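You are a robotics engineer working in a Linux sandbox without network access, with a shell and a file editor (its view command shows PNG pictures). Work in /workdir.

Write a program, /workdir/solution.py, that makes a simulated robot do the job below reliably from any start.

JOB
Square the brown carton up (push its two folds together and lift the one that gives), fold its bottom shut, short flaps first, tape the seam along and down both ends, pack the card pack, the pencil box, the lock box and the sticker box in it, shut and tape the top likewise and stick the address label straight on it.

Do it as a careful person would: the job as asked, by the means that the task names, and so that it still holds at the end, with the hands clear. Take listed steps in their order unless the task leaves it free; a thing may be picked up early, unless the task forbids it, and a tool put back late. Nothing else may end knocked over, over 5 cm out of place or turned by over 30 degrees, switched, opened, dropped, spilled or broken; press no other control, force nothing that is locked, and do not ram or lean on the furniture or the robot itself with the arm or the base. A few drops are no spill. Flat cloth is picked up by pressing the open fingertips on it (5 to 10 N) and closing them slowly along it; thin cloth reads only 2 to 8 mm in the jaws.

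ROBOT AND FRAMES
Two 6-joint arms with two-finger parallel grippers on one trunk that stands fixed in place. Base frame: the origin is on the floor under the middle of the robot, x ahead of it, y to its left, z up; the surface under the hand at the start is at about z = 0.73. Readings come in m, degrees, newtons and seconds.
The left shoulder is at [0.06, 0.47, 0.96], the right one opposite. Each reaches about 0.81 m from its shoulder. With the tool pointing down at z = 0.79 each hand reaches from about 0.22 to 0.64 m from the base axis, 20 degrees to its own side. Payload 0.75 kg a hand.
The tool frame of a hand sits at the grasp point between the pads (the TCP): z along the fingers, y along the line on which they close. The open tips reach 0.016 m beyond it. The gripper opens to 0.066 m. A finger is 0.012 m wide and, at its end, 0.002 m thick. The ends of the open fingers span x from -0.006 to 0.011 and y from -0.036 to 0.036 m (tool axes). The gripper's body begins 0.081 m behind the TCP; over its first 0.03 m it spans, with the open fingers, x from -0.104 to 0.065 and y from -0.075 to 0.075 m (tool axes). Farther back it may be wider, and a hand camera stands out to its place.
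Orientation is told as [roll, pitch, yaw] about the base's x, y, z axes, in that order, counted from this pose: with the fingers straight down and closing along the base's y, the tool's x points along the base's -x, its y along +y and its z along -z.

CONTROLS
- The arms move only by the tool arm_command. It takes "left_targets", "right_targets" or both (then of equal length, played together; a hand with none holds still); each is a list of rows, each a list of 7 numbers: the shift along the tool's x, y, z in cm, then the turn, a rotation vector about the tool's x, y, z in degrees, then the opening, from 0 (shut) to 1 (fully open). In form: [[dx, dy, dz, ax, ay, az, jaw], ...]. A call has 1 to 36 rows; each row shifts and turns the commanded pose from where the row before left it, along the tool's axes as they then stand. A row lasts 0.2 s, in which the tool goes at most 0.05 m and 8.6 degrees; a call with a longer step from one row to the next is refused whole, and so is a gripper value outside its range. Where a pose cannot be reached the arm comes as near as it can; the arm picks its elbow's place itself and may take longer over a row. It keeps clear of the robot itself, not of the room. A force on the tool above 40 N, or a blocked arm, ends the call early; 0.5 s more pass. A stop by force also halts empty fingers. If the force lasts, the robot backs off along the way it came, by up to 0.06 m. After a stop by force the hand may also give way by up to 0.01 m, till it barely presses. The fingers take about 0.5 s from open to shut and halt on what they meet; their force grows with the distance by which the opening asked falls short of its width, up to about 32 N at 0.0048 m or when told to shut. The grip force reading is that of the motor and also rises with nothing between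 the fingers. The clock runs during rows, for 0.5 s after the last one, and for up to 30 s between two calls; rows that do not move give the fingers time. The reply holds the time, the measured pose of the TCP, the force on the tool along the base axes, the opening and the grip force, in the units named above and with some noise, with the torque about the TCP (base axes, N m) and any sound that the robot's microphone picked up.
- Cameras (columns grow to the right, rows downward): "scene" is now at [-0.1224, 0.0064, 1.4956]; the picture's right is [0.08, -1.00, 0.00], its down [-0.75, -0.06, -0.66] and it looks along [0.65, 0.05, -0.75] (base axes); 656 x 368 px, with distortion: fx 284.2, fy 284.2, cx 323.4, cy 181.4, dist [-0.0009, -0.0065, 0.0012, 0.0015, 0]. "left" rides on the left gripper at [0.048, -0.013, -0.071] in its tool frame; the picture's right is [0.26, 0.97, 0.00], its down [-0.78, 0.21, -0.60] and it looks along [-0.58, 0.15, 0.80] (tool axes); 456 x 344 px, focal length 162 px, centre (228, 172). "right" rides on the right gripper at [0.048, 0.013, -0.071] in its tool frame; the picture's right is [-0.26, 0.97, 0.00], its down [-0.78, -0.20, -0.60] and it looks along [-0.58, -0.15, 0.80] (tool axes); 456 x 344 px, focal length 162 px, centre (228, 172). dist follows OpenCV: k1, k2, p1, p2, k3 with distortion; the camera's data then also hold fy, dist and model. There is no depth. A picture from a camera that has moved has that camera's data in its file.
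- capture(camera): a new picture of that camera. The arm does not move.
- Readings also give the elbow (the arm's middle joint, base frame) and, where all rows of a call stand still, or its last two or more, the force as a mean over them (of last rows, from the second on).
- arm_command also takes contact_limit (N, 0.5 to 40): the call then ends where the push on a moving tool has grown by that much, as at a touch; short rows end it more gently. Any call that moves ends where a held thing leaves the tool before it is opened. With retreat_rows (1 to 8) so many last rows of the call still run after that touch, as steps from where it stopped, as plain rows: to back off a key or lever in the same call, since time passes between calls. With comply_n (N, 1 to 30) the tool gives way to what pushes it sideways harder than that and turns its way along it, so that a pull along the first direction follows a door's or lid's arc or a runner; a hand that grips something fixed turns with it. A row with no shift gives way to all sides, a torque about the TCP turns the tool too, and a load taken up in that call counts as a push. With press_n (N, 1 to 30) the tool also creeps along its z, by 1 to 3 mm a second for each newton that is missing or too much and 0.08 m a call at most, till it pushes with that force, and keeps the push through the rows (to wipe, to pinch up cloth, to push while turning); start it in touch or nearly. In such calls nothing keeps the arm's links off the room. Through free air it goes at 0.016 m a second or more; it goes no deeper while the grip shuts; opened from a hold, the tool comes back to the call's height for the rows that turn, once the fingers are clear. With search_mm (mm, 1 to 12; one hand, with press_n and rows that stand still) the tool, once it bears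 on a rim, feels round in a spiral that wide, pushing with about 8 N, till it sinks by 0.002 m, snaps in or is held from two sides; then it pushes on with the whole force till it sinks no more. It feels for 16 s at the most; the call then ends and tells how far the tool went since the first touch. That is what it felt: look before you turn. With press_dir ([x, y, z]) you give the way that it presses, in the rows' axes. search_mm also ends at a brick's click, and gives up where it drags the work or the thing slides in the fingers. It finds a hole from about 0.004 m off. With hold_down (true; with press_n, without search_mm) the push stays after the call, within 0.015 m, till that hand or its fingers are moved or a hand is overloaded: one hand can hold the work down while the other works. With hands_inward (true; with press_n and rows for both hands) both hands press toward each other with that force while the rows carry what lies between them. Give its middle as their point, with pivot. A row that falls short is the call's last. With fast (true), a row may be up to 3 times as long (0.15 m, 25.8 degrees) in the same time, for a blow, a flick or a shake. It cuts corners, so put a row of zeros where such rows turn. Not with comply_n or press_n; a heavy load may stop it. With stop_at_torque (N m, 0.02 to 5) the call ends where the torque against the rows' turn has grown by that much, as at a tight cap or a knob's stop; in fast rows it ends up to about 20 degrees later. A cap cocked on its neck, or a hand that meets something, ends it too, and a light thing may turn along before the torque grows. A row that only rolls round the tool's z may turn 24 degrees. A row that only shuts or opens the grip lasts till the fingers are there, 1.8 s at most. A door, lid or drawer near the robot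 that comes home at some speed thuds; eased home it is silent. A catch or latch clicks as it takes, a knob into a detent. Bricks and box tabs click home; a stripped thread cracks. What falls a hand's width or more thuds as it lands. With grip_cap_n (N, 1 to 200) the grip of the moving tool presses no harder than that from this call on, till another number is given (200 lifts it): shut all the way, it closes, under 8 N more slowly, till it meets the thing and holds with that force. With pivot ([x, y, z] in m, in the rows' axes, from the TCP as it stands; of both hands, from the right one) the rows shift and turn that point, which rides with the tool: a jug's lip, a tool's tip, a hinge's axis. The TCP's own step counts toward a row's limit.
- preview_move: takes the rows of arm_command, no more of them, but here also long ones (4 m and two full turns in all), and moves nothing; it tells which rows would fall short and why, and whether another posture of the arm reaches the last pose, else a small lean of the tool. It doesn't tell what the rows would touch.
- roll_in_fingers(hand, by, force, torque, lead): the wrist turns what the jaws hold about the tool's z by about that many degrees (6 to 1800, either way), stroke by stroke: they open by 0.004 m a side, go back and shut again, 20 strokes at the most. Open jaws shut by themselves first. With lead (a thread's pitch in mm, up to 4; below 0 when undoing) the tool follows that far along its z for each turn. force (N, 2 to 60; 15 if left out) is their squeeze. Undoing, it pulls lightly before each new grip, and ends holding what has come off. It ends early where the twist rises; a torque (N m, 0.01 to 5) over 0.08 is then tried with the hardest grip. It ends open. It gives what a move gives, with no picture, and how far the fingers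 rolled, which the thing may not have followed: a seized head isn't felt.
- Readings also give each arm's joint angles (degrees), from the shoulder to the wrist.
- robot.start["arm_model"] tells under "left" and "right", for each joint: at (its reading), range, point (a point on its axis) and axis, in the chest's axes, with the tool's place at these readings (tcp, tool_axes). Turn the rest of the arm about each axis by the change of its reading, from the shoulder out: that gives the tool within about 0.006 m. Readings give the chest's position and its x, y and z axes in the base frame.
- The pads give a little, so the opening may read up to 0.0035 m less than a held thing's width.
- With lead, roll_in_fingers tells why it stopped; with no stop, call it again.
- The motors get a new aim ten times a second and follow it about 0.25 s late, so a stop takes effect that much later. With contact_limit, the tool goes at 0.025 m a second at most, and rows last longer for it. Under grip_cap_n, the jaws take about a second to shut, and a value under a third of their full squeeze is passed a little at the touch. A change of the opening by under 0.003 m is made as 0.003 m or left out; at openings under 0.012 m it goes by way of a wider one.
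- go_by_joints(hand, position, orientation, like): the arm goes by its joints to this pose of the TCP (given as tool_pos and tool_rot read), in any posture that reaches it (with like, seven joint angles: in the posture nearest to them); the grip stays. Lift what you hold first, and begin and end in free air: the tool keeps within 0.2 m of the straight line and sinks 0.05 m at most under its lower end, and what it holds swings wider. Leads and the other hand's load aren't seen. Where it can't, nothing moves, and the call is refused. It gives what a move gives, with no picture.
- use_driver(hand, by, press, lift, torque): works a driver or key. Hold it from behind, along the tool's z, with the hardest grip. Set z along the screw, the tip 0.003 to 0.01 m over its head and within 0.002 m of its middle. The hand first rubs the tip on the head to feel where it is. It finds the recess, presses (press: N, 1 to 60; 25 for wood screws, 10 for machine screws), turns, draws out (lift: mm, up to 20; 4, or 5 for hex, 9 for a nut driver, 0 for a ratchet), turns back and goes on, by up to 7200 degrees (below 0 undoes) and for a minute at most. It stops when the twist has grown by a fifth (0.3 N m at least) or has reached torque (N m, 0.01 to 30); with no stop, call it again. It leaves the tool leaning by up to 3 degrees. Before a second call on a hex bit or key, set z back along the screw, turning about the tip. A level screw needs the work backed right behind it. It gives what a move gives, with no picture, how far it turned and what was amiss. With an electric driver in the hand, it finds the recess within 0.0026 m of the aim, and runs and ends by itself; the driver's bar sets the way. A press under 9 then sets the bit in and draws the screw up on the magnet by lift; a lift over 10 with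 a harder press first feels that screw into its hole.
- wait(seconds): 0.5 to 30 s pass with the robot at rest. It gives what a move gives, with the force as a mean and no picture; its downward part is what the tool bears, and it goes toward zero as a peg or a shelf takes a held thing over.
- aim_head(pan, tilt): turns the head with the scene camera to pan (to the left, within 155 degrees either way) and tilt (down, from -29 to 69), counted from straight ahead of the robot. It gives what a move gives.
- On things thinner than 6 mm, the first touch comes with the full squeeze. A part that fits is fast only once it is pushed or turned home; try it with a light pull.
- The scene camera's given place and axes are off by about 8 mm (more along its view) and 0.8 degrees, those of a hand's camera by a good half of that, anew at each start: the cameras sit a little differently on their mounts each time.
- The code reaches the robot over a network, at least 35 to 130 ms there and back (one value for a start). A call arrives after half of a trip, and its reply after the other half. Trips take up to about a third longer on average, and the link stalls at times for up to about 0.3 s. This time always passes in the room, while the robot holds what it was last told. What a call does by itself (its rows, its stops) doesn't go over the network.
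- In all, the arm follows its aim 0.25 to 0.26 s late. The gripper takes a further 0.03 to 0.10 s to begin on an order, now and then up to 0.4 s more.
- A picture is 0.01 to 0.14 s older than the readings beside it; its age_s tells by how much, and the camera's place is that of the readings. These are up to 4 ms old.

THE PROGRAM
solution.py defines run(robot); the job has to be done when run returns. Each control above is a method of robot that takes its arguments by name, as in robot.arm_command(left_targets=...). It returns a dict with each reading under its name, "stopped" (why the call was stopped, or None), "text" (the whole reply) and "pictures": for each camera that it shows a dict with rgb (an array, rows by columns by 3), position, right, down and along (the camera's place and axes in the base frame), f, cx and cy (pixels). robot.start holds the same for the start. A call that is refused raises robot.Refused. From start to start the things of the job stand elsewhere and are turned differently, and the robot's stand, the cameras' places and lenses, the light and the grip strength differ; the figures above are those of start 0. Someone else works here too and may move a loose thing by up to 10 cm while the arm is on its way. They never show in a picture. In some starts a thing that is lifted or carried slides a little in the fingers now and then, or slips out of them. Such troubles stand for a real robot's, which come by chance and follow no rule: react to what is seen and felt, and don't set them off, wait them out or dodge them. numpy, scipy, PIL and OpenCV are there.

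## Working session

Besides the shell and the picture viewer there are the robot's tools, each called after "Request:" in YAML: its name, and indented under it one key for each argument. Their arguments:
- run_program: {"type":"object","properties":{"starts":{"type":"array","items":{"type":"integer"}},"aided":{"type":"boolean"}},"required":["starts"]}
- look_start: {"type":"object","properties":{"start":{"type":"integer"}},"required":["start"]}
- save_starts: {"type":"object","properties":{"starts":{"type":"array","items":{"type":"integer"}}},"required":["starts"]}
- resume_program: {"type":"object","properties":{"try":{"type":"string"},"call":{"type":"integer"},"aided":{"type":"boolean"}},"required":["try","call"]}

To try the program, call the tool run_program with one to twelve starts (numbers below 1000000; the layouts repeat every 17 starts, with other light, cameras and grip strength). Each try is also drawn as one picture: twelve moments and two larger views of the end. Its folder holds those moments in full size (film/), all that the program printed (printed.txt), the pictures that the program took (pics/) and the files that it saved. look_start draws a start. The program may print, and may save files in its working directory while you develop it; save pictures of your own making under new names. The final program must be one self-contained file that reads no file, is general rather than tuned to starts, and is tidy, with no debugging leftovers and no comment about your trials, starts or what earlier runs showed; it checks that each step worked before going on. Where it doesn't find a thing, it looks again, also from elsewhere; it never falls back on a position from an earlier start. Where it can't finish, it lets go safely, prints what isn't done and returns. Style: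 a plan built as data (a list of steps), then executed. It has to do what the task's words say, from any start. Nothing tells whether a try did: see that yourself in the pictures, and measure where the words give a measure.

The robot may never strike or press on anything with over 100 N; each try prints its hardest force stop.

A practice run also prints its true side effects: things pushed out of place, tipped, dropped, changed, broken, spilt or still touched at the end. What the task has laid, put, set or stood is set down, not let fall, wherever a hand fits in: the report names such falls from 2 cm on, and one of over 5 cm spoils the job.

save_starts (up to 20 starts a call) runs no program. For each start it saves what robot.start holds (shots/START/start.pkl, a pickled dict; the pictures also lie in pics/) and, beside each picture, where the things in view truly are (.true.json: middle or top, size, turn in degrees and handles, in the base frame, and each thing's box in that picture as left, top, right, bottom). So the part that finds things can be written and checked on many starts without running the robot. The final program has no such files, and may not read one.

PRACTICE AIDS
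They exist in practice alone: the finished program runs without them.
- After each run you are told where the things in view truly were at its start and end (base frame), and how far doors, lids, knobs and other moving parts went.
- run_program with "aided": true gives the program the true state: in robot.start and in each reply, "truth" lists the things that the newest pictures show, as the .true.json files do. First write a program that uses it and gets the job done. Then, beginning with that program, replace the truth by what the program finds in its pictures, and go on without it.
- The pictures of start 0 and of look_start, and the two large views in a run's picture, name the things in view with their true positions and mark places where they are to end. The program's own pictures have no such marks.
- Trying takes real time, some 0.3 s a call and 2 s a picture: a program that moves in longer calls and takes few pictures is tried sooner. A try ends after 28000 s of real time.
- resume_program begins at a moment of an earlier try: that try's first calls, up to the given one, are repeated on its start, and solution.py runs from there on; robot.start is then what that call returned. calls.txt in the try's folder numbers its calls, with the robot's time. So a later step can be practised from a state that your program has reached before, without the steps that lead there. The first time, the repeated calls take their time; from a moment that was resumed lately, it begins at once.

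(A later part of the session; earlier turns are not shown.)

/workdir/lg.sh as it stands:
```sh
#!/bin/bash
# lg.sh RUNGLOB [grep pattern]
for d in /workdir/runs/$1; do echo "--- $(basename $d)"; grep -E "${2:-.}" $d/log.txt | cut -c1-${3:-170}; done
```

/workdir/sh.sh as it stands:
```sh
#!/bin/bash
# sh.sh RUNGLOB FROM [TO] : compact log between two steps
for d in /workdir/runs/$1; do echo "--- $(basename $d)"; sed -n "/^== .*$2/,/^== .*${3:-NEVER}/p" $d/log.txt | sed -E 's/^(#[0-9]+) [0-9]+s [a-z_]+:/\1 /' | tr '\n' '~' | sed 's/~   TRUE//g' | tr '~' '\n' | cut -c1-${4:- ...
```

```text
truly, at the start (base frame, m): brown carton middle [0.443, -0.26, 0.732], turned -99.0 degrees; card pack middle [0.281, -0.081, 0.742], turned -132.0 degrees; brown carton inside top [0.404, -0.254, 0.808], turned -99.0 degrees; pencil box middle [0.401, 0.05, 0.739], turned -128.0 degrees; lock box middle [0.466, -0.069, 0.746], turned -179.0 degrees; sticker box middle [0.407, 0.171, 0.744], turned 117.0 degrees; address label middle [0.53, 0.01, 0.806], turned -90.0 degrees; brown carton front bottom flap middle [0.36, -0.247, 0.732], turned to 0.0 degrees (shut 90.0, open 0.0); brown carton left bottom flap middle [0.369, -0.218, 0.738], turned to 0.0 degrees (shut 90.0, open 0.0); brown carton back bottom flap middle [0.336, -0.395, 0.741], turned to 0.0 degrees (shut 90.0, open 0.0); brown carton left wall middle [0.448, -0.23, 0.738], turned to 2.0 degrees (shut 90.0, open 0.0); brown carton back wall middle [0.419, -0.408, 0.741], turned to 178.0 degrees (shut 90.0, open 0.0); brown carton left top flap middle [0.526, -0.243, 0.738], turned to 0.0 degrees (shut 90.0, open 0.0); brown carton front top flap middle [0.525, -0.273, 0.732], turned to 0.0 degrees (shut 90.0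, open 0.0); label feeder middle [0.583, 0.01, 0.767], turned -90.0 degrees; brown carton back top flap middle [0.501, -0.421, 0.741], turned to 0.0 degrees (shut 90.0, open 0.0)
truly, at the end (base frame, m): brown carton middle [0.399, -0.036, 0.777], turned -34.0 degrees; address label middle [0.374, -0.072, 0.825], turned -131.0 degrees; brown carton back top flap middle [0.34, -0.135, 0.823], turned to 90.3 degrees (shut 90.0, open 0.0); brown carton right top flap middle [0.415, -0.141, 0.819], turned to 90.0 degrees (shut 90.0, open 0.0); brown carton back wall middle [0.319, -0.167, 0.777], turned to 92.5 degrees (shut 90.0, open 0.0); brown carton right wall middle [0.448, -0.16, 0.777], turned to 87.5 degrees (shut 90.0, open 0.0); brown carton front top flap middle [0.377, -0.067, 0.823], turned to 90.3 degrees (shut 90.0, open 0.0); brown carton left top flap middle [0.302, -0.062, 0.819], turned to 90.0 degrees (shut 90.0, open 0.0); red tape gun middle [0.406, -0.624, 0.759], turned 11.0 degrees; brown carton left wall middle [0.27, -0.042, 0.777], turned to 87.5 degrees (shut 90.0, open 0.0); carton leaflet middle [0.756, -0.34, 0.863], turned -90.0 degrees
truly, parts that move: brown carton front bottom flap turns from 90 (shut) to 0 (open) degrees: 0 at the start, -13.9 to 90.3 on the way, 90 at the end; brown carton left bottom flap turns from 90 (shut) to 0 (open) degrees: 0 at the start, -3.1 to 108.2 on the way, 89.7 at the end; brown carton back bottom flap turns from 90 (shut) to 0 (open) degrees: 0 at the start, -13.1 to 90.3 on the way, 90 at the end; brown carton left wall turns from 90 (shut) to 0 (open) degrees: 2 at the start, 2 to 135 on the way, 87.5 at the end; brown carton back wall turns from 90 (shut) to 0 (open) degrees: 178 at the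 start, 45 to 178 on the way, 92.5 at the end; brown carton left top flap turns from 90 (shut) to 0 (open) degrees: 0 at the start, -3.7 to 107.4 on the way, 90 at the end; brown carton front top flap turns from 90 (shut) to 0 (open) degrees: 0 at the start, -55.6 to 90.3 on the way, 90.3 at the end; brown carton back top flap turns from 90 (shut) to 0 (open) degrees: 0 at the start, -52.7 to 90.3 on the way, 90.3 at the end

start 101: the program ran to its end; ended at 224 s after 129 calls; force stops 0; side effects: none; picture: runs/144_start101/film.png
truly, at the start (base frame, m): card pack middle [0.267, 0.075, 0.742], turned -86.0 degrees; brown carton inside top [0.376, -0.096, 0.808], turned -102.0 degrees; pencil box middle [0.305, 0.257, 0.739], turned 88.0 degrees; lock box middle [0.425, 0.158, 0.746], turned 114.0 degrees; sticker box middle [0.502, 0.262, 0.744], turned -9.0 degrees; address label middle [0.546, 0.105, 0.806], turned -104.0 degrees; brown carton left bottom flap middle [0.342, -0.059, 0.738], turned to 0.0 degrees (shut 90.0, open 0.0); brown carton front bottom flap middle [0.333, -0.087, 0.732], turned to 0.0 degrees (shut 90.0, open 0.0); brown carton left wall middle [0.421, -0.075, 0.738], turned to 2.0 degrees (shut 90.0, open 0.0); brown carton back bottom flap middle [0.303, -0.234, 0.741], turned to 0.0 degrees (shut 90.0, open 0.0); brown carton back wall middle [0.385, -0.251, 0.741], turned to 178.0 degrees (shut 90.0, open 0.0); brown carton left top flap middle [0.499, -0.091, 0.738], turned to 0.0 degrees (shut 90.0, open 0.0); brown carton front top flap middle [0.497, -0.121, 0.732], turned to 0.0 degrees (shut 90.0, open 0.0); label feeder middle [0.598, 0.093, 0.767], turned -104.0 degrees; brown carton back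 top flap middle [0.467, -0.268, 0.741], turned to 0.0 degrees (shut 90.0, open 0.0)
truly, at the end (base frame, m): brown carton middle [0.415, -0.104, 0.732], turned -102.0 degrees; card pack middle [0.235, 0.045, 0.742], turned -88.0 degrees; brown carton inside top [0.376, -0.096, 0.808], turned -102.0 degrees; pencil box middle [0.305, 0.257, 0.739], turned 88.0 degrees; lock box middle [0.379, 0.276, 0.746], turned 90.0 degrees; sticker box middle [0.502, 0.262, 0.744], turned -9.0 degrees; address label middle [0.546, 0.105, 0.806], turned -104.0 degrees; brown carton back wall middle [0.385, -0.251, 0.741], turned to 178.0 degrees (shut 90.0, open 0.0); brown carton back bottom flap middle [0.303, -0.234, 0.741], turned to 0.0 degrees (shut 90.0, open 0.0); brown carton back top flap middle [0.467, -0.268, 0.741], turned to 0.0 degrees (shut 90.0, open 0.0); red tape gun middle [0.453, -0.524, 0.759], turned -12.0 degrees; brown carton front bottom flap middle [0.333, -0.087, 0.732], turned to 0.0 degrees (shut 90.0, open 0.0); brown carton left wall middle [0.421, -0.075, 0.738], turned to 2.0 degrees (shut 90.0, open 0.0); brown carton left bottom flap middle [0.342, -0.059, 0.738], turned to 0.0 degrees (shut 90.0, open 0.0); brown carton left top flap middle [0.499, -0.091, 0.738], turned to 0.0 degrees (shut 90.0, open 0.0); label feeder middle [0.598, 0.093, 0.767], turned -104.0 degrees
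truly, parts that move: brown carton left bottom flap turns from 90 (shut) to 0 (open) degrees: 0 at the start, 0 to 0 on the way, 0 at the end; brown carton front bottom flap turns from 90 (shut) to 0 (open) degrees: 0 at the start, 0 to 0 on the way, 0 at the end; brown carton left wall turns from 90 (shut) to 0 (open) degrees: 2 at the start, 2 to 2 on the way, 2 at the end; brown carton back bottom flap turns from 90 (shut) to 0 (open) degrees: 0 at the start, 0 to 0 on the way, 0 at the end; brown carton back wall turns from 90 (shut) to 0 (open) degrees: 178 at the start, 178 to 178 on the way, 178 at the end; brown carton left top flap turns from 90 (shut) to 0 (open) degrees: 0 at the start, 0 to 0 on the way, 0 at the end; brown carton front top flap turns from 90 (shut) to 0 (open) degrees: 0 at the start, 0 to 0 on the way, 0 at the end; brown carton back top flap turns from 90 (shut) to 0 (open) degrees: 0 at the start, 0 to 0 on the way, 0 at the end

start 102: the program ran to its end; ended at 842 s after 518 calls; force stops 0; side effects: none; picture: runs/144_start102/film.png
truly, at the start (base frame, m): card pack middle [0.397, 0.423, 0.742], turned -14.0 degrees; brown carton inside top [0.407, 0.0, 0.808], turned -134.0 degrees; pencil box middle [0.278, 0.277, 0.739], turned 106.0 degrees; lock box middle [0.389, 0.323, 0.746], turned -43.0 degrees; sticker box middle [0.323, 0.151, 0.744], turned -155.0 degrees; address label middle [0.429, 0.184, 0.806], turned -79.0 degrees; brown carton front bottom flap middle [0.375, 0.031, 0.732], turned to 0.0 degrees (shut 90.0, open 0.0); brown carton left bottom flap middle [0.399, 0.05, 0.738], turned to 0.0 degrees (shut 90.0, open 0.0); brown carton back bottom flap middle [0.272, -0.078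, 0.741], turned to 0.0 degrees (shut 90.0, open 0.0); brown carton left wall middle [0.457, -0.005, 0.738], turned to 2.0 degrees (shut 90.0, open 0.0); brown carton back wall middle [0.333, -0.136, 0.741], turned to 178.0 degrees (shut 90.0, open 0.0); brown carton left top flap middle [0.515, -0.06, 0.738], turned to 0.0 degrees (shut 90.0, open 0.0); brown carton front top flap middle [0.497, -0.085, 0.732], turned to 0.0 degrees (shut 90.0, open 0.0); brown carton back top flap middle [0.393, -0.193, 0.741], turned to 0.0 degrees (shut 90.0, open 0.0); label feeder middle [0.481, 0.194, 0.767], turned -79.0 degrees; carton leaflet middle [0.728, -0.15, 0.863], turned -93.0 degrees
truly, at the end (base frame, m): brown carton middle [0.405, -0.011, 0.777], turned -36.0 degrees; address label middle [0.383, -0.045, 0.826], turned -123.0 degrees; red tape gun middle [0.432, -0.465, 0.759], turned 6.0 degrees; brown carton back top flap middle [0.343, -0.109, 0.823], turned to 90.3 degrees (shut 90.0, open 0.0); brown carton right top flap middle [0.418, -0.117, 0.819], turned to 90.0 degrees (shut 90.0, open 0.0); brown carton back wall middle [0.32, -0.14, 0.777], turned to 92.5 degrees (shut 90.0, open 0.0); label feeder middle [0.481, 0.194, 0.767], turned -79.0 degrees; brown carton right wall middle [0.449, -0.138, 0.777], turned to 87.5 degrees (shut 90.0, open 0.0); brown carton front top flap middle [0.382, -0.042, 0.823], turned to 90.3 degrees (shut 90.0, open 0.0); brown carton left top flap middle [0.308, -0.034, 0.819], turned to 90.0 degrees (shut 90.0, open 0.0); brown carton left wall middle [0.276, -0.013, 0.777], turned to 87.5 degrees (shut 90.0, open 0.0)
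truly, parts that move: brown carton front bottom flap turns from 90 (shut) to 0 (open) degrees: 0 at the start, -12.1 to 90.3 on the way, 90 at the end; brown carton left bottom flap turns from 90 (shut) to 0 (open) degrees: 0 at the start, -2 to 111.8 on the way, 89.7 at the end; brown carton back bottom flap turns from 90 (shut) to 0 (open) degrees: 0 at the start, -11.8 to 90.3 on the way, 90 at the end; brown carton left wall turns from 90 (shut) to 0 (open) degrees: 2 at the start, 2 to 135 on the way, 87.5 at the end; brown carton back wall turns from 90 (shut) to 0 (open) degrees: 178 at the start, 45 to 178 on the way, 92.5 at the end; brown carton left top flap turns from 90 (shut) to 0 (open) degrees: 0 at the start, -1.9 to 110.7 on the way, 90 at the end; brown carton front top flap turns from 90 (shut) to 0 (open) degrees: 0 at the start, -62.1 to 90.4 on the way, 90.3 at the end; brown carton back top flap turns from 90 (shut) to 0 (open) degrees: 0 at the start, -57.4 to 90.3 on the way, 90.3 at the end

start 103: the program ran to its end; ended at 927 s after 576 calls; force stops 0; side effects: none; picture: runs/144_start103/film.png
truly, at the start (base frame, m): brown carton middle [0.489, -0.182, 0.732], turned -76.0 degrees; card pack middle [0.416, 0.091, 0.742], turned 20.0 degrees; brown carton inside top [0.45, -0.191, 0.808], turned -76.0 degrees; pencil box middle [0.361, 0.19, 0.739], turned -179.0 degrees; lock box middle [0.307, 0.102, 0.746], turned -22.0 degrees; sticker box middle [0.537, 0.092, 0.744], turned 92.0 degrees; address label middle [0.607, 0.06, 0.806], turned -75.0 degrees; brown carton left bottom flap middle [0.404, -0.172, 0.738], turned to 0.0 degrees (shut 90.0, open 0.0); brown carton front bottom flap middle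 [0.407, -0.202, 0.732], turned to 0.0 degrees (shut 90.0, open 0.0); label feeder middle [0.658, 0.073, 0.767], turned -75.0 degrees; brown carton left wall middle [0.482, -0.153, 0.738], turned to 2.0 degrees (shut 90.0, open 0.0); brown carton back bottom flap middle [0.442, -0.348, 0.741], turned to 0.0 degrees (shut 90.0, open 0.0); brown carton left top flap middle [0.559, -0.134, 0.738], turned to 0.0 degrees (shut 90.0, open 0.0); brown carton back wall middle [0.524, -0.328, 0.741], turned to 178.0 degrees (shut 90.0, open 0.0); brown carton front top flap middle [0.57, -0.163, 0.732], turned to 0.0 degrees (shut 90.0, open 0.0); brown carton back top flap middle [0.605, -0.308, 0.741], turned to 0.0 degrees (shut 90.0, open 0.0)
truly, at the end (base frame, m): brown carton middle [0.407, -0.028, 0.777], turned -30.0 degrees; address label middle [0.384, -0.062, 0.826], turned -123.0 degrees; brown carton back top flap middle [0.355, -0.132, 0.823], turned to 90.3 degrees (shut 90.0, open 0.0); brown carton back wall middle [0.336, -0.165, 0.777], turned to 92.6 degrees (shut 90.0, open 0.0); brown carton right top flap middle [0.431, -0.132, 0.819], turned to 90.0 degrees (shut 90.0, open 0.0); brown carton right wall middle [0.464, -0.15, 0.777], turned to 87.4 degrees (shut 90.0, open 0.0); brown carton front top flap middle [0.388, -0.061, 0.823], turned to 90.3 degrees (shut 90.0, open 0.0); brown carton left top flap middle [0.313, -0.061, 0.819], turned to 90.0 degrees (shut 90.0, open 0.0); red tape gun middle [0.487, -0.61, 0.759], turned -6.0 degrees; brown carton left wall middle [0.279, -0.043, 0.777], turned to 87.4 degrees (shut 90.0, open 0.0)
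truly, parts that move: brown carton left bottom flap turns from 90 (shut) to 0 (open) degrees: 0 at the start, -3.2 to 111.4 on the way, 89.7 at the end; brown carton front bottom flap turns from 90 (shut) to 0 (open) degrees: 0 at the start, -13.4 to 90.3 on the way, 90 at the end; brown carton left wall turns from 90 (shut) to 0 (open) degrees: 2 at the start, 2 to 135 on the way, 87.4 at the end; brown carton back bottom flap turns from 90 (shut) to 0 (open) degrees: 0 at the start, -12.1 to 90.3 on the way, 90 at the end; brown carton left top flap turns from 90 (shut) to 0 (open) degrees: 0 at the start, -1.4 to 111.7 on the way, 90 at the end; brown carton back wall turns from 90 (shut) to 0 (open) degrees: 178 at the start, 45 to 178 on the way, 92.6 at the end; brown carton front top flap turns from 90 (shut) to 0 (open) degrees: 0 at the start, -58.6 to 90.3 on the way, 90.3 at the end; brown carton back top flap turns from 90 (shut) to 0 (open) degrees: 0 at the start, -56 to 90.3 on the way, 90.3 at the end

start 104: the program ran to its end; ended at 987 s after 613 calls; force stops 0; side effects: none; picture: runs/144_start104/film.png
truly, at the start (base frame, m): brown carton middle [0.331, -0.217, 0.732], turned -84.0 degrees; card pack middle [0.332, 0.184, 0.742], turned 138.0 degrees; brown carton inside top [0.292, -0.221, 0.808], turned -84.0 degrees; pencil box middle [0.416, 0.005, 0.739], turned -109.0 degrees; lock box middle [0.464, 0.171, 0.746], turned -12.0 degrees; sticker box middle [0.318, 0.034, 0.744], turned 61.0 degrees; address label middle [0.545, 0.053, 0.806], turned -96.0 degrees; brown carton back top flap middle [0.43, -0.357, 0.741], turned to 0.0 degrees (shut 90.0, open 0.0); brown carton back wall middle [0.347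, -0.366, 0.741], turned to 178.0 degrees (shut 90.0, open 0.0); brown carton front top flap middle [0.414, -0.208, 0.732], turned to 0.0 degrees (shut 90.0, open 0.0); brown carton left top flap middle [0.407, -0.179, 0.738], turned to 0.0 degrees (shut 90.0, open 0.0); brown carton left wall middle [0.328, -0.187, 0.738], turned to 2.0 degrees (shut 90.0, open 0.0); brown carton back bottom flap middle [0.263, -0.375, 0.741], turned to 0.0 degrees (shut 90.0, open 0.0); brown carton front bottom flap middle [0.248, -0.226, 0.732], turned to 0.0 degrees (shut 90.0, open 0.0); brown carton left bottom flap middle [0.248, -0.195, 0.738], turned to 0.0 degrees (shut 90.0, open 0.0); red tape gun middle [0.409, -0.562, 0.759], turned 36.0 degrees
truly, at the end (base frame, m): brown carton middle [0.442, -0.05, 0.777], turned -40.0 degrees; address label middle [0.417, -0.082, 0.825], turned -133.0 degrees; brown carton back top flap middle [0.373, -0.142, 0.823], turned to 90.2 degrees (shut 90.0, open 0.0); brown carton back wall middle [0.349, -0.172, 0.777], turned to 92.6 degrees (shut 90.0, open 0.0); brown carton right top flap middle [0.447, -0.156, 0.819], turned to 90.0 degrees (shut 90.0, open 0.0); red tape gun middle [0.407, -0.563, 0.759], turned 36.0 degrees; brown carton right wall middle [0.477, -0.179, 0.777], turned to 87.4 degrees (shut 90.0, open 0.0); brown carton front top flap middle [0.418, -0.079, 0.823], turned to 90.3 degrees (shut 90.0, open 0.0); brown carton left top flap middle [0.344, -0.065, 0.819], turned to 90.0 degrees (shut 90.0, open 0.0); brown carton left wall middle [0.313, -0.042, 0.777], turned to 87.4 degrees (shut 90.0, open 0.0); carton leaflet middle [0.73, -0.377, 0.863], turned -95.0 degrees
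truly, parts that move: brown carton back top flap turns from 90 (shut) to 0 (open) degrees: 0 at the start, -54.4 to 90.3 on the way, 90.2 at the end; brown carton back wall turns from 90 (shut) to 0 (open) degrees: 178 at the start, 45 to 178 on the way, 92.6 at the end; brown carton front top flap turns from 90 (shut) to 0 (open) degrees: 0 at the start, -61.9 to 90.3 on the way, 90.3 at the end; brown carton left top flap turns from 90 (shut) to 0 (open) degrees: 0 at the start, -1.2 to 110.3 on the way, 90 at the end; brown carton left wall turns from 90 (shut) to 0 (open) degrees: 2 at the start, 2 to 135 on the way, 87.4 at the end; brown carton back bottom flap turns from 90 (shut) to 0 (open) degrees: 0 at the start, -13.8 to 90.3 on the way, 90 at the end; brown carton front bottom flap turns from 90 (shut) to 0 (open) degrees: 0 at the start, -12.7 to 90.3 on the way, 90 at the end; brown carton left bottom flap turns from 90 (shut) to 0 (open) degrees: 0 at the start, -2.7 to 111.6 on the way, 89.7 at the end

start 105: the program ran to its end; ended at 1005 s after 614 calls; force stops 0; side effects: none; picture: runs/144_start105/film.png
truly, at the start (base frame, m): brown carton middle [0.359, -0.141, 0.732], turned -107.0 degrees; card pack middle [0.226, 0.067, 0.742], turned 90.0 degrees; brown carton inside top [0.321, -0.129, 0.808], turned -107.0 degrees; pencil box middle [0.23, 0.187, 0.739], turned -130.0 degrees; lock box middle [0.367, 0.175, 0.746], turned -114.0 degrees; sticker box middle [0.324, 0.07, 0.744], turned -90.0 degrees; address label middle [0.509, 0.091, 0.806], turned -72.0 degrees; brown carton back top flap middle [0.394, -0.309, 0.741], turned to 0.0 degrees (shut 90.0, open 0.0); brown carton front top flap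 middle [0.439, -0.166, 0.732], turned to 0.0 degrees (shut 90.0, open 0.0); brown carton back wall middle [0.314, -0.284, 0.741], turned to 178.0 degrees (shut 90.0, open 0.0); brown carton left top flap middle [0.445, -0.136, 0.738], turned to 0.0 degrees (shut 90.0, open 0.0); brown carton left wall middle [0.368, -0.112, 0.738], turned to 2.0 degrees (shut 90.0, open 0.0); brown carton back bottom flap middle [0.234, -0.259, 0.741], turned to 0.0 degrees (shut 90.0, open 0.0); brown carton front bottom flap middle [0.279, -0.116, 0.732], turned to 0.0 degrees (shut 90.0, open 0.0); carton leaflet middle [0.695, -0.272, 0.863], turned -94.0 degrees; brown carton left bottom flap middle [0.292, -0.088, 0.738], turned to 0.0 degrees (shut 90.0, open 0.0)
truly, at the end (base frame, m): brown carton middle [0.413, -0.052, 0.777], turned -45.0 degrees; address label middle [0.385, -0.08, 0.825], turned -133.0 degrees; brown carton right top flap middle [0.409, -0.158, 0.819], turned to 90.0 degrees (shut 90.0, open 0.0); brown carton back top flap middle [0.337, -0.139, 0.823], turned to 90.1 degrees (shut 90.0, open 0.0); brown carton back wall middle [0.31, -0.166, 0.777], turned to 92.6 degrees (shut 90.0, open 0.0); brown carton right wall middle [0.437, -0.184, 0.777], turned to 87.4 degrees (shut 90.0, open 0.0); brown carton front top flap middle [0.386, -0.079, 0.823], turned to 90.3 degrees (shut 90.0, open 0.0); brown carton left top flap middle [0.314, -0.06, 0.819], turned to 90.0 degrees (shut 90.0, open 0.0); red tape gun middle [0.453, -0.594, 0.759], turned -5.0 degrees; brown carton left wall middle [0.285, -0.034, 0.777], turned to 87.4 degrees (shut 90.0, open 0.0); carton leaflet middle [0.695, -0.272, 0.863], turned -94.0 degrees; label feeder middle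 [0.56, 0.107, 0.767], turned -72.0 degrees
truly, parts that move: brown carton back top flap turns from 90 (shut) to 0 (open) degrees: 0 at the start, -55.2 to 90.3 on the way, 90.1 at the end; brown carton front top flap turns from 90 (shut) to 0 (open) degrees: 0 at the start, -57.9 to 90.4 on the way, 90.3 at the end; brown carton back wall turns from 90 (shut) to 0 (open) degrees: 178 at the start, 45 to 178 on the way, 92.6 at the end; brown carton left top flap turns from 90 (shut) to 0 (open) degrees: 0 at the start, -0.3 to 109.5 on the way, 90 at the end; brown carton left wall turns from 90 (shut) to 0 (open) degrees: 2 at the start, 2 to 135 on the way, 87.4 at the end; brown carton back bottom flap turns from 90 (shut) to 0 (open) degrees: 0 at the start, -13.3 to 90.3 on the way, 90 at the end; brown carton front bottom flap turns from 90 (shut) to 0 (open) degrees: 0 at the start, -11.6 to 90.3 on the way, 90 at the end; brown carton left bottom flap turns from 90 (shut) to 0 (open) degrees: 0 at the start, -1.3 to 109.6 on the way, 89.7 at the end

start 106: the program ran to its end; ended at 885 s after 546 calls; force stops 0; side effects: none; picture: runs/144_start106/film.png
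truly, at the start (base frame, m): brown carton middle [0.387, -0.125, 0.732], turned -90.0 degrees; card pack middle [0.268, 0.144, 0.742], turned -98.0 degrees; brown carton inside top [0.347, -0.125, 0.808], turned -90.0 degrees; pencil box middle [0.395, 0.068, 0.739], turned -7.0 degrees; lock box middle [0.321, 0.248, 0.746], turned 62.0 degrees; sticker box middle [0.466, 0.265, 0.744], turned -93.0 degrees; address label middle [0.53, 0.11, 0.806], turned -90.0 degrees; brown carton left bottom flap middle [0.307, -0.095, 0.738], turned to 0.0 degrees (shut 90.0, open 0.0); brown carton front bottom flap middle [0.303, -0.125, 0.732], turned to 0.0 degrees (shut 90.0, open 0.0); brown carton left wall middle [0.387, -0.095, 0.738], turned to 2.0 degrees (shut 90.0, open 0.0); brown carton left top flap middle [0.467, -0.095, 0.738], turned to 0.0 degrees (shut 90.0, open 0.0); brown carton back bottom flap middle [0.303, -0.275, 0.741], turned to 0.0 degrees (shut 90.0, open 0.0); brown carton back wall middle [0.387, -0.275, 0.741], turned to 178.0 degrees (shut 90.0, open 0.0); brown carton front top flap middle [0.471, -0.125, 0.732], turned to 0.0 degrees (shut 90.0, open 0.0); brown carton back top flap middle [0.471, -0.275, 0.741], turned to 0.0 degrees (shut 90.0, open 0.0); label feeder middle [0.583, 0.11, 0.767], turned -90.0 degrees
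truly, at the end (base frame, m): brown carton middle [0.395, -0.043, 0.777], turned -35.0 degrees; address label middle [0.372, -0.081, 0.826], turned -127.0 degrees; brown carton back top flap middle [0.335, -0.141, 0.823], turned to 90.1 degrees (shut 90.0, open 0.0); brown carton right top flap middle [0.41, -0.148, 0.819], turned to 90.0 degrees (shut 90.0, open 0.0); brown carton back wall middle [0.313, -0.173, 0.777], turned to 92.6 degrees (shut 90.0, open 0.0); red tape gun middle [0.403, -0.526, 0.759], turned 12.0 degrees; brown carton right wall middle [0.442, -0.169, 0.777], turned to 87.4 degrees (shut 90.0, open 0.0); brown carton front top flap middle [0.374, -0.074, 0.823], turned to 90.3 degrees (shut 90.0, open 0.0); brown carton left top flap middle [0.299, -0.067, 0.819], turned to 90.0 degrees (shut 90.0, open 0.0); brown carton left wall middle [0.266, -0.047, 0.777], turned to 87.4 degrees (shut 90.0, open 0.0); label feeder middle [0.583, 0.11, 0.767], turned -90.0 degrees
truly, parts that move: brown carton left bottom flap turns from 90 (shut) to 0 (open) degrees: 0 at the start, -2.6 to 110.8 on the way, 89.7 at the end; brown carton front bottom flap turns from 90 (shut) to 0 (open) degrees: 0 at the start, -13 to 90.3 on the way, 90 at the end; brown carton left wall turns from 90 (shut) to 0 (open) degrees: 2 at the start, 2 to 135 on the way, 87.4 at the end; brown carton left top flap turns from 90 (shut) to 0 (open) degrees: 0 at the start, -1.5 to 112.2 on the way, 90 at the end; brown carton back bottom flap turns from 90 (shut) to 0 (open) degrees: 0 at the start, -14 to 90.3 on the way, 90 at the end; brown carton back wall turns from 90 (shut) to 0 (open) degrees: 178 at the start, 45 to 178 on the way, 92.6 at the end; brown carton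 front top flap turns from 90 (shut) to 0 (open) degrees: 0 at the start, -62.3 to 90.4 on the way, 90.3 at the end; brown carton back top flap turns from 90 (shut) to 0 (open) degrees: 0 at the start, -55.7 to 90.3 on the way, 90.1 at the end

start 107: the program ran to its end; ended at 937 s after 570 calls; force stops 0; side effects: none; picture: runs/144_start107/film.png
truly, at the start (base frame, m): brown carton middle [0.437, -0.175, 0.732], turned -90.0 degrees; card pack middle [0.358, 0.052, 0.742], turned -109.0 degrees; brown carton inside top [0.397, -0.175, 0.808], turned -90.0 degrees; pencil box middle [0.478, 0.019, 0.739], turned 134.0 degrees; lock box middle [0.33, 0.179, 0.746], turned 126.0 degrees; sticker box middle [0.502, 0.18, 0.744], turned 69.0 degrees; address label middle [0.58, 0.06, 0.806], turned -90.0 degrees; brown carton back bottom flap middle [0.353, -0.325, 0.741], turned to 0.0 degrees (shut 90.0, open 0.0); brown carton back wall middle [0.437, -0.325, 0.741], turned to 178.0 degrees (shut 90.0, open 0.0); brown carton front bottom flap middle [0.353, -0.175, 0.732], turned to 0.0 degrees (shut 90.0, open 0.0); brown carton left bottom flap middle [0.357, -0.145, 0.738], turned to 0.0 degrees (shut 90.0, open 0.0); brown carton left wall middle [0.437, -0.145, 0.738], turned to 2.0 degrees (shut 90.0, open 0.0); brown carton back top flap middle [0.521, -0.325, 0.741], turned to 0.0 degrees (shut 90.0, open 0.0); brown carton front top flap middle [0.521, -0.175, 0.732], turned to 0.0 degrees (shut 90.0, open 0.0); brown carton left top flap middle [0.517, -0.145, 0.738], turned to 0.0 degrees (shut 90.0, open 0.0); label feeder middle [0.633, 0.06, 0.767], turned -90.0 degrees
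truly, at the end (base frame, m): brown carton middle [0.413, -0.04, 0.777], turned -35.0 degrees; address label middle [0.389, -0.075, 0.825], turned -126.0 degrees; brown carton back top flap middle [0.352, -0.138, 0.823], turned to 90.3 degrees (shut 90.0, open 0.0); brown carton right top flap middle [0.427, -0.145, 0.819], turned to 90.0 degrees (shut 90.0, open 0.0); brown carton back wall middle [0.331, -0.17, 0.777], turned to 92.6 degrees (shut 90.0, open 0.0); brown carton right wall middle [0.459, -0.166, 0.777], turned to 87.4 degrees (shut 90.0, open 0.0); brown carton front top flap middle [0.391, -0.071, 0.823], turned to 90.3 degrees (shut 90.0, open 0.0); brown carton left top flap middle [0.316, -0.064, 0.819], turned to 90.0 degrees (shut 90.0, open 0.0); red tape gun middle [0.46, -0.577, 0.759], turned 11.0 degrees; brown carton left wall middle [0.284, -0.044, 0.777], turned to 87.4 degrees (shut 90.0, open 0.0)
truly, parts that move: brown carton back bottom flap turns from 90 (shut) to 0 (open) degrees: 0 at the start, -13.3 to 90.3 on the way, 90 at the end; brown carton back wall turns from 90 (shut) to 0 (open) degrees: 178 at the start, 45 to 178 on the way, 92.6 at the end; brown carton front bottom flap turns from 90 (shut) to 0 (open) degrees: 0 at the start, -13.5 to 90.3 on the way, 90 at the end; brown carton left bottom flap turns from 90 (shut) to 0 (open) degrees: 0 at the start, -2 to 109.4 on the way, 89.7 at the end; brown carton left wall turns from 90 (shut) to 0 (open) degrees: 2 at the start, 2 to 135 on the way, 87.4 at the end; brown carton back top flap turns from 90 (shut) to 0 (open) degrees: 0 at the start, -56.9 to 90.3 on the way, 90.3 at the end; brown carton front top flap turns from 90 (shut) to 0 (open) degrees: 0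 at the start, -59.9 to 90.3 on the way, 90.3 at the end; brown carton left top flap turns from 90 (shut) to 0 (open) degrees: 0 at the start, -3.1 to 108.4 on the way, 90 at the end

start 108: the program ran to its end; ended at 1082 s after 684 calls; force stops 0; side effects: none; picture: runs/144_start108/film.png
truly, at the start (base frame, m): card pack middle [0.413, 0.239, 0.742], turned 15.0 degrees; brown carton inside top [0.474, -0.181, 0.808], turned -103.0 degrees; pencil box middle [0.509, 0.035, 0.739], turned -113.0 degrees; lock box middle [0.508, 0.134, 0.746], turned 0.0 degrees; sticker box middle [0.314, 0.01, 0.744], turned -122.0 degrees; address label middle [0.601, 0.111, 0.806], turned -60.0 degrees; brown carton left bottom flap middle [0.442, -0.142, 0.738], turned to 0.0 degrees (shut 90.0, open 0.0); brown carton front bottom flap middle [0.431, -0.17, 0.732], turned to 0.0 degrees (shut 90.0, open 0.0); brown carton back bottom flap middle [0.396, -0.316, 0.741], turned to 0.0 degrees (shut 90.0, open 0.0); brown carton left wall middle [0.519, -0.16, 0.738], turned to 2.0 degrees (shut 90.0, open 0.0); label feeder middle [0.647, 0.138, 0.767], turned -60.0 degrees; brown carton back wall middle [0.478, -0.336, 0.741], turned to 178.0 degrees (shut 90.0, open 0.0); brown carton left top flap middle [0.597, -0.179, 0.738], turned to 0.0 degrees (shut 90.0, open 0.0); brown carton front top flap middle [0.594, -0.209, 0.732], turned to 0.0 degrees (shut 90.0, open 0.0); brown carton back top flap middle [0.56, -0.355, 0.741], turned to 0.0 degrees (shut 90.0, open 0.0)
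truly, at the end (base frame, m): brown carton middle [0.4, -0.031, 0.777], turned -35.0 degrees; address label middle [0.377, -0.071, 0.825], turned -127.0 degrees; brown carton back top flap middle [0.34, -0.129, 0.823], turned to 90.0 degrees (shut 90.0, open 0.0); brown carton right top flap middle [0.414, -0.136, 0.819], turned to 90.0 degrees (shut 90.0, open 0.0); brown carton back wall middle [0.318, -0.16, 0.777], turned to 92.6 degrees (shut 90.0, open 0.0); brown carton right wall middle [0.446, -0.157, 0.777], turned to 87.4 degrees (shut 90.0, open 0.0); brown carton front top flap middle [0.379, -0.062, 0.823], turned to 90.3 degrees (shut 90.0, open 0.0); brown carton left top flap middle [0.304, -0.055, 0.819], turned to 90.0 degrees (shut 90.0, open 0.0); red tape gun middle [0.482, -0.606, 0.759], turned 12.0 degrees; brown carton left wall middle [0.271, -0.034, 0.777], turned to 87.4 degrees (shut 90.0, open 0.0); label feeder middle [0.647, 0.138, 0.767], turned -60.0 degrees; carton leaflet middle [0.744, -0.262, 0.863], turned -97.0 degrees
truly, parts that move: brown carton left bottom flap turns from 90 (shut) to 0 (open) degrees: 0 at the start, -3.2 to 110.6 on the way, 89.7 at the end; brown carton front bottom flap turns from 90 (shut) to 0 (open) degrees: 0 at the start, -12.2 to 90.3 on the way, 90 at the end; brown carton back bottom flap turns from 90 (shut) to 0 (open) degrees: 0 at the start, -9.4 to 90.3 on the way, 90 at the end; brown carton left wall turns from 90 (shut) to 0 (open) degrees: 2 at the start, 2 to 135 on the way, 87.4 at the end; brown carton back wall turns from 90 (shut) to 0 (open) degrees: 178 at the start, 45 to 178 on the way, 92.6 at the end; brown carton left top flap turns from 90 (shut) to 0 (open) degrees: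 0 at the start, -1.8 to 110.1 on the way, 90 at the end; brown carton front top flap turns from 90 (shut) to 0 (open) degrees: 0 at the start, -61.5 to 90.3 on the way, 90.3 at the end; brown carton back top flap turns from 90 (shut) to 0 (open) degrees: 0 at the start, -56.1 to 90.3 on the way, 90 at the end
```

```bash
cd /workdir; ./lg.sh '144_*' 'Trouble|Not done|job is done|Traceback|STOP|SHORT' 170; ./sh.sh '144_start101' 'make room' NEVER 200 | tail -70
```

```text
--- 144_start100
The job is done.
--- 144_start101
   SHORT left hand ou row 1 (row 1: the arm would meet the robot's body; short by 0.004 m and 0.0 degrees)
Trouble in the step 'make room': the left arm fell short of its aim
   SHORT left hand ou row 1 (row 1: the arm would meet the robot's body; short by 0.004 m and 0.0 degrees)
Trouble in the step 'make room': the left arm fell short of its aim
   SHORT left hand ou row 1 (row 1: the arm would meet the robot's body; short by 0.007 m and 1.0 degrees)
Trouble in the step 'make room': the left arm fell short of its aim
   SHORT left hand ou row 1 (row 1: the arm would meet the robot's body; short by 0.008 m and 1.0 degrees)
Trouble in the step 'make room': the left arm fell short of its aim
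   SHORT left hand ou row 1 (row 1: the arm would meet the robot's body; short by 0.009 m and 1.0 degrees)
Trouble in the step 'make room': the left arm fell short of its aim
Not done: make room; bring the flat carton into reach; square the carton up; stand it bottom up; fold the bottom's short flaps; fold the bottom's long flaps; take the tap
--- 144_start102
The job is done.
--- 144_start103
The job is done.
--- 144_start104
   STOP stopped in row 7 (left hand): the held thing left the tool; the commanded pose is now the measured one
Trouble in the step 'make room': what the left hand carried has slipped out of its fingers
   STOP stopped in row 4 (left hand): the held thing left the tool; the commanded pose is now the measured one
Trouble in the step 'pack the lock box': what the left hand carried has slipped out of its fingers
The job is done.
--- 144_start105
Trouble in the step 'square the carton up': the fingers have slipped off the folds
   STOP stopped in row 4 (left hand): the held thing left the tool; the commanded pose is now the measured one
Trouble in the step 'pack the pencil box': what the left hand carried has slipped out of its fingers
The job is done.
--- 144_start106
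The job is done.
--- 144_start107
The job is done.
--- 144_start108
Trouble in the step 'check the bottom's strip': the strip has bare places (far end, seam, near end: [0, 0, 2])
   STOP stopped in row 3 (right hand): the held thing left the tool; the commanded pose is now the measured one
The job is done.
--- 144_start97
The job is done.
--- 144_start98
Trouble in the step 'pack the lock box': the lock box lies where the hand cannot take it for packing
The job is done.
--- 144_start99
The job is done.
#33 move l 433,158,758 e -2,0,-2 F -0,-1,0 g 60.0 | 
#34 move l 433,158,750 e -2,1,-1 F -0,1,2 g 60.0 | 
#35 grip l 433,159,748 e -2,1,-3 F -1,1,3 g 41.2 | 
#36 move l 433,158,792 e -2,1,-5 F 1,0,-4 g 41.2 | 
#37 travel l 388,276,769 e -2,1,-2 F 4,-2,-5 g 41.2 | 
#38 settle l 389,275,770 e -1,0,-1 F -0,-0,-4 g 41.2 | 
#39 move l 389,277,748 e 2,0,3 F -1,-0,7 g 41.2 | 
#40 grip l 384,277,748 e -3,0,3 F -7,2,16 g 58.9 | 
#41 move l 390,278,799 e 0,3,-2 F -1,-1,-4 g 60.3 | 
#42 travel l 347,360,993 e 0,-0,-0 F 3,-2,0 g 60.3 | 
#45 travel l 274,94,816 e -2,-0,-0 F -3,4,1 g 66.1 | 
#47 travel l 274,96,789 e -1,2,-1 F 1,-1,2 g 66.1 | 
#48 settle l 273,94,787 e -2,0,-2 F -2,5,2 g 66.1 | 
#49 settle l 274,94,788 e -1,1,-2 F -0,-0,-3 g 66.1 | 
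#50 move l 276,91,759 e 1,-2,1 F -0,0,2 g 66.1 | 
#51 move l 276,92,751 e 0,-2,1 F -0,0,2 g 66.1 | 
#52 grip l 276,92,749 e 1,-1,-0 F -0,2,1 g 0.0 | 
#53 grip l 277,92,749 e 1,-2,-1 F 1,-0,2 g 66.1 | 
#54 move l 275,93,798 e -1,-0,-2 F -0,-1,-2 g 66.1 | 
#55 travel l 274,94,814 e -1,0,-2 F 0,-1,-2 g 66.1 | 
#59 travel l 348,360,994 e 1,-0,-0 F 4,-2,0 g 66.1 | 
#60 travel r 253,-37,812 e -2,-1,0 F -3,-4,2 g 66.1 | 
#62 travel r 255,-32,787 e -1,1,1 F -2,-4,3 g 66.1 | 
#63 move r 255,-12,766 e 2,3,6 F -3,-8,10 g 66.1 | 
#64 move r 256,-5,766 e 4,5,12 F -2,-10,17 g 66.1 | 
#65 grip r 256,-4,766 e 4,5,12 F -2,-7,15 g 66.1 | 
#66 move r 256,-38,792 e -1,0,-2 F 3,5,-5 g 66.1 | 
#67 travel r 346,-360,994 e -1,1,0 F 4,1,1 g 66.1 | 
#68 travel l 251,97,811 e 0,1,-1 F 0,0,2 g 66.1 | 
#70 travel l 253,110,810 e -0,1,-2 F 2,-3,-3 g 66.1 | 
#72 travel l 253,105,786 e 1,-1,0 F -2,2,2 g 66.1 | 
   SHORT left hand ou row 1 (row 1: the arm would meet the robot's body; short by 0.004 m and 0.0 degrees)
Trouble in the step 'make room': the left arm fell short of its aim at trouble LW=2
#75 move l 254,101,783 e 0,-0,-0 F -0,3,3 g 66.1 | 
#76 move l 255,121,835 e -1,1,-4 F 2,-4,-3 g 66.1 | 
#77 travel l 348,359,992 e 1,-2,-2 F -1,-1,-3 g 66.1 |  recovered LW=2
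== 79 [2] make room
#83 travel l 253,111,809 e -2,1,-3 F -0,0,1 g 66.1 | 
#85 travel l 252,107,787 e -1,1,1 F -1,3,3 g 66.1 | 
   SHORT left hand ou row 1 (row 1: the arm would meet the robot's body; short by 0.004 m and 0.0 degrees)
Trouble in the step 'make room': the left arm fell short of its aim at trouble LW=2
#88 move l 252,103,783 e 0,-0,0 F -2,2,2 g 66.1 | 
#89 move l 254,121,836 e -1,-2,-3 F 2,-4,-3 g 66.1 | 
#90 travel l 348,357,994 e 1,-3,1 F -0,-1,-3 g 66.1 |  recovered LW=2
== 92 [2] make room
#96 travel l 253,111,812 e -1,0,0 F 1,-1,2 g 66.1 | 
#98 travel l 252,107,785 e -1,1,-1 F 0,-1,3 g 66.1 | 
   SHORT left hand ou row 1 (row 1: the arm would meet the robot's body; short by 0.007 m and 1.0 degrees)
Trouble in the step 'make room': the left arm fell short of its aim at trouble LW=2
#101 move l 251,107,782 e 0,-0,0 F -1,3,4 g 66.1 | 
#102 move l 251,125,834 e -2,0,-4 F 3,-4,-4 g 66.1 | 
#103 travel l 347,358,993 e 0,-2,-1 F -0,-2,-3 g 66.1 |  recovered LW=2
== 105 [2] make room
#109 travel l 253,109,811 e -1,-1,-1 F 1,-1,1 g 66.1 | 
#111 travel l 251,106,785 e -1,0,-1 F 0,-0,2 g 66.1 | 
   SHORT left hand ou row 1 (row 1: the arm would meet the robot's body; short by 0.008 m and 1.0 degrees)
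Trouble in the step 'make room': the left arm fell short of its aim at trouble LW=2
#114 move l 251,106,783 e 0,0,-0 F -0,1,2 g 66.1 | 
#115 move l 251,125,835 e -3,0,-4 F 2,-4,-3 g 66.1 | 
#116 travel l 347,361,991 e 0,0,-3 F -0,-2,-3 g 66.1 |  recovered LW=2
== 118 [2] make room
#122 travel l 255,111,811 e 1,1,-1 F 2,-1,2 g 66.1 | 
#124 travel l 251,107,786 e -1,1,-0 F 2,1,1 g 66.1 | 
   SHORT left hand ou row 1 (row 1: the arm would meet the robot's body; short by 0.009 m and 1.0 degrees)
Trouble in the step 'make room': the left arm fell short of its aim
#126 move l 250,108,782 e -0,0,-1 F -1,3,2 g 66.1 | 
#127 move l 251,126,834 e -1,-1,-4 F 2,-3,-4 g 66.1 | 
#128 travel l 347,358,994 e 0,-2,0 F 0,-0,-2 g 66.1 | 
Not done: make room; bring the flat carton into reach; square the carton up; stand it bottom up; fold the bottom's short flaps; fold the bottom's long flaps; take the tape gun; tape the bottom; put th
real 320
```

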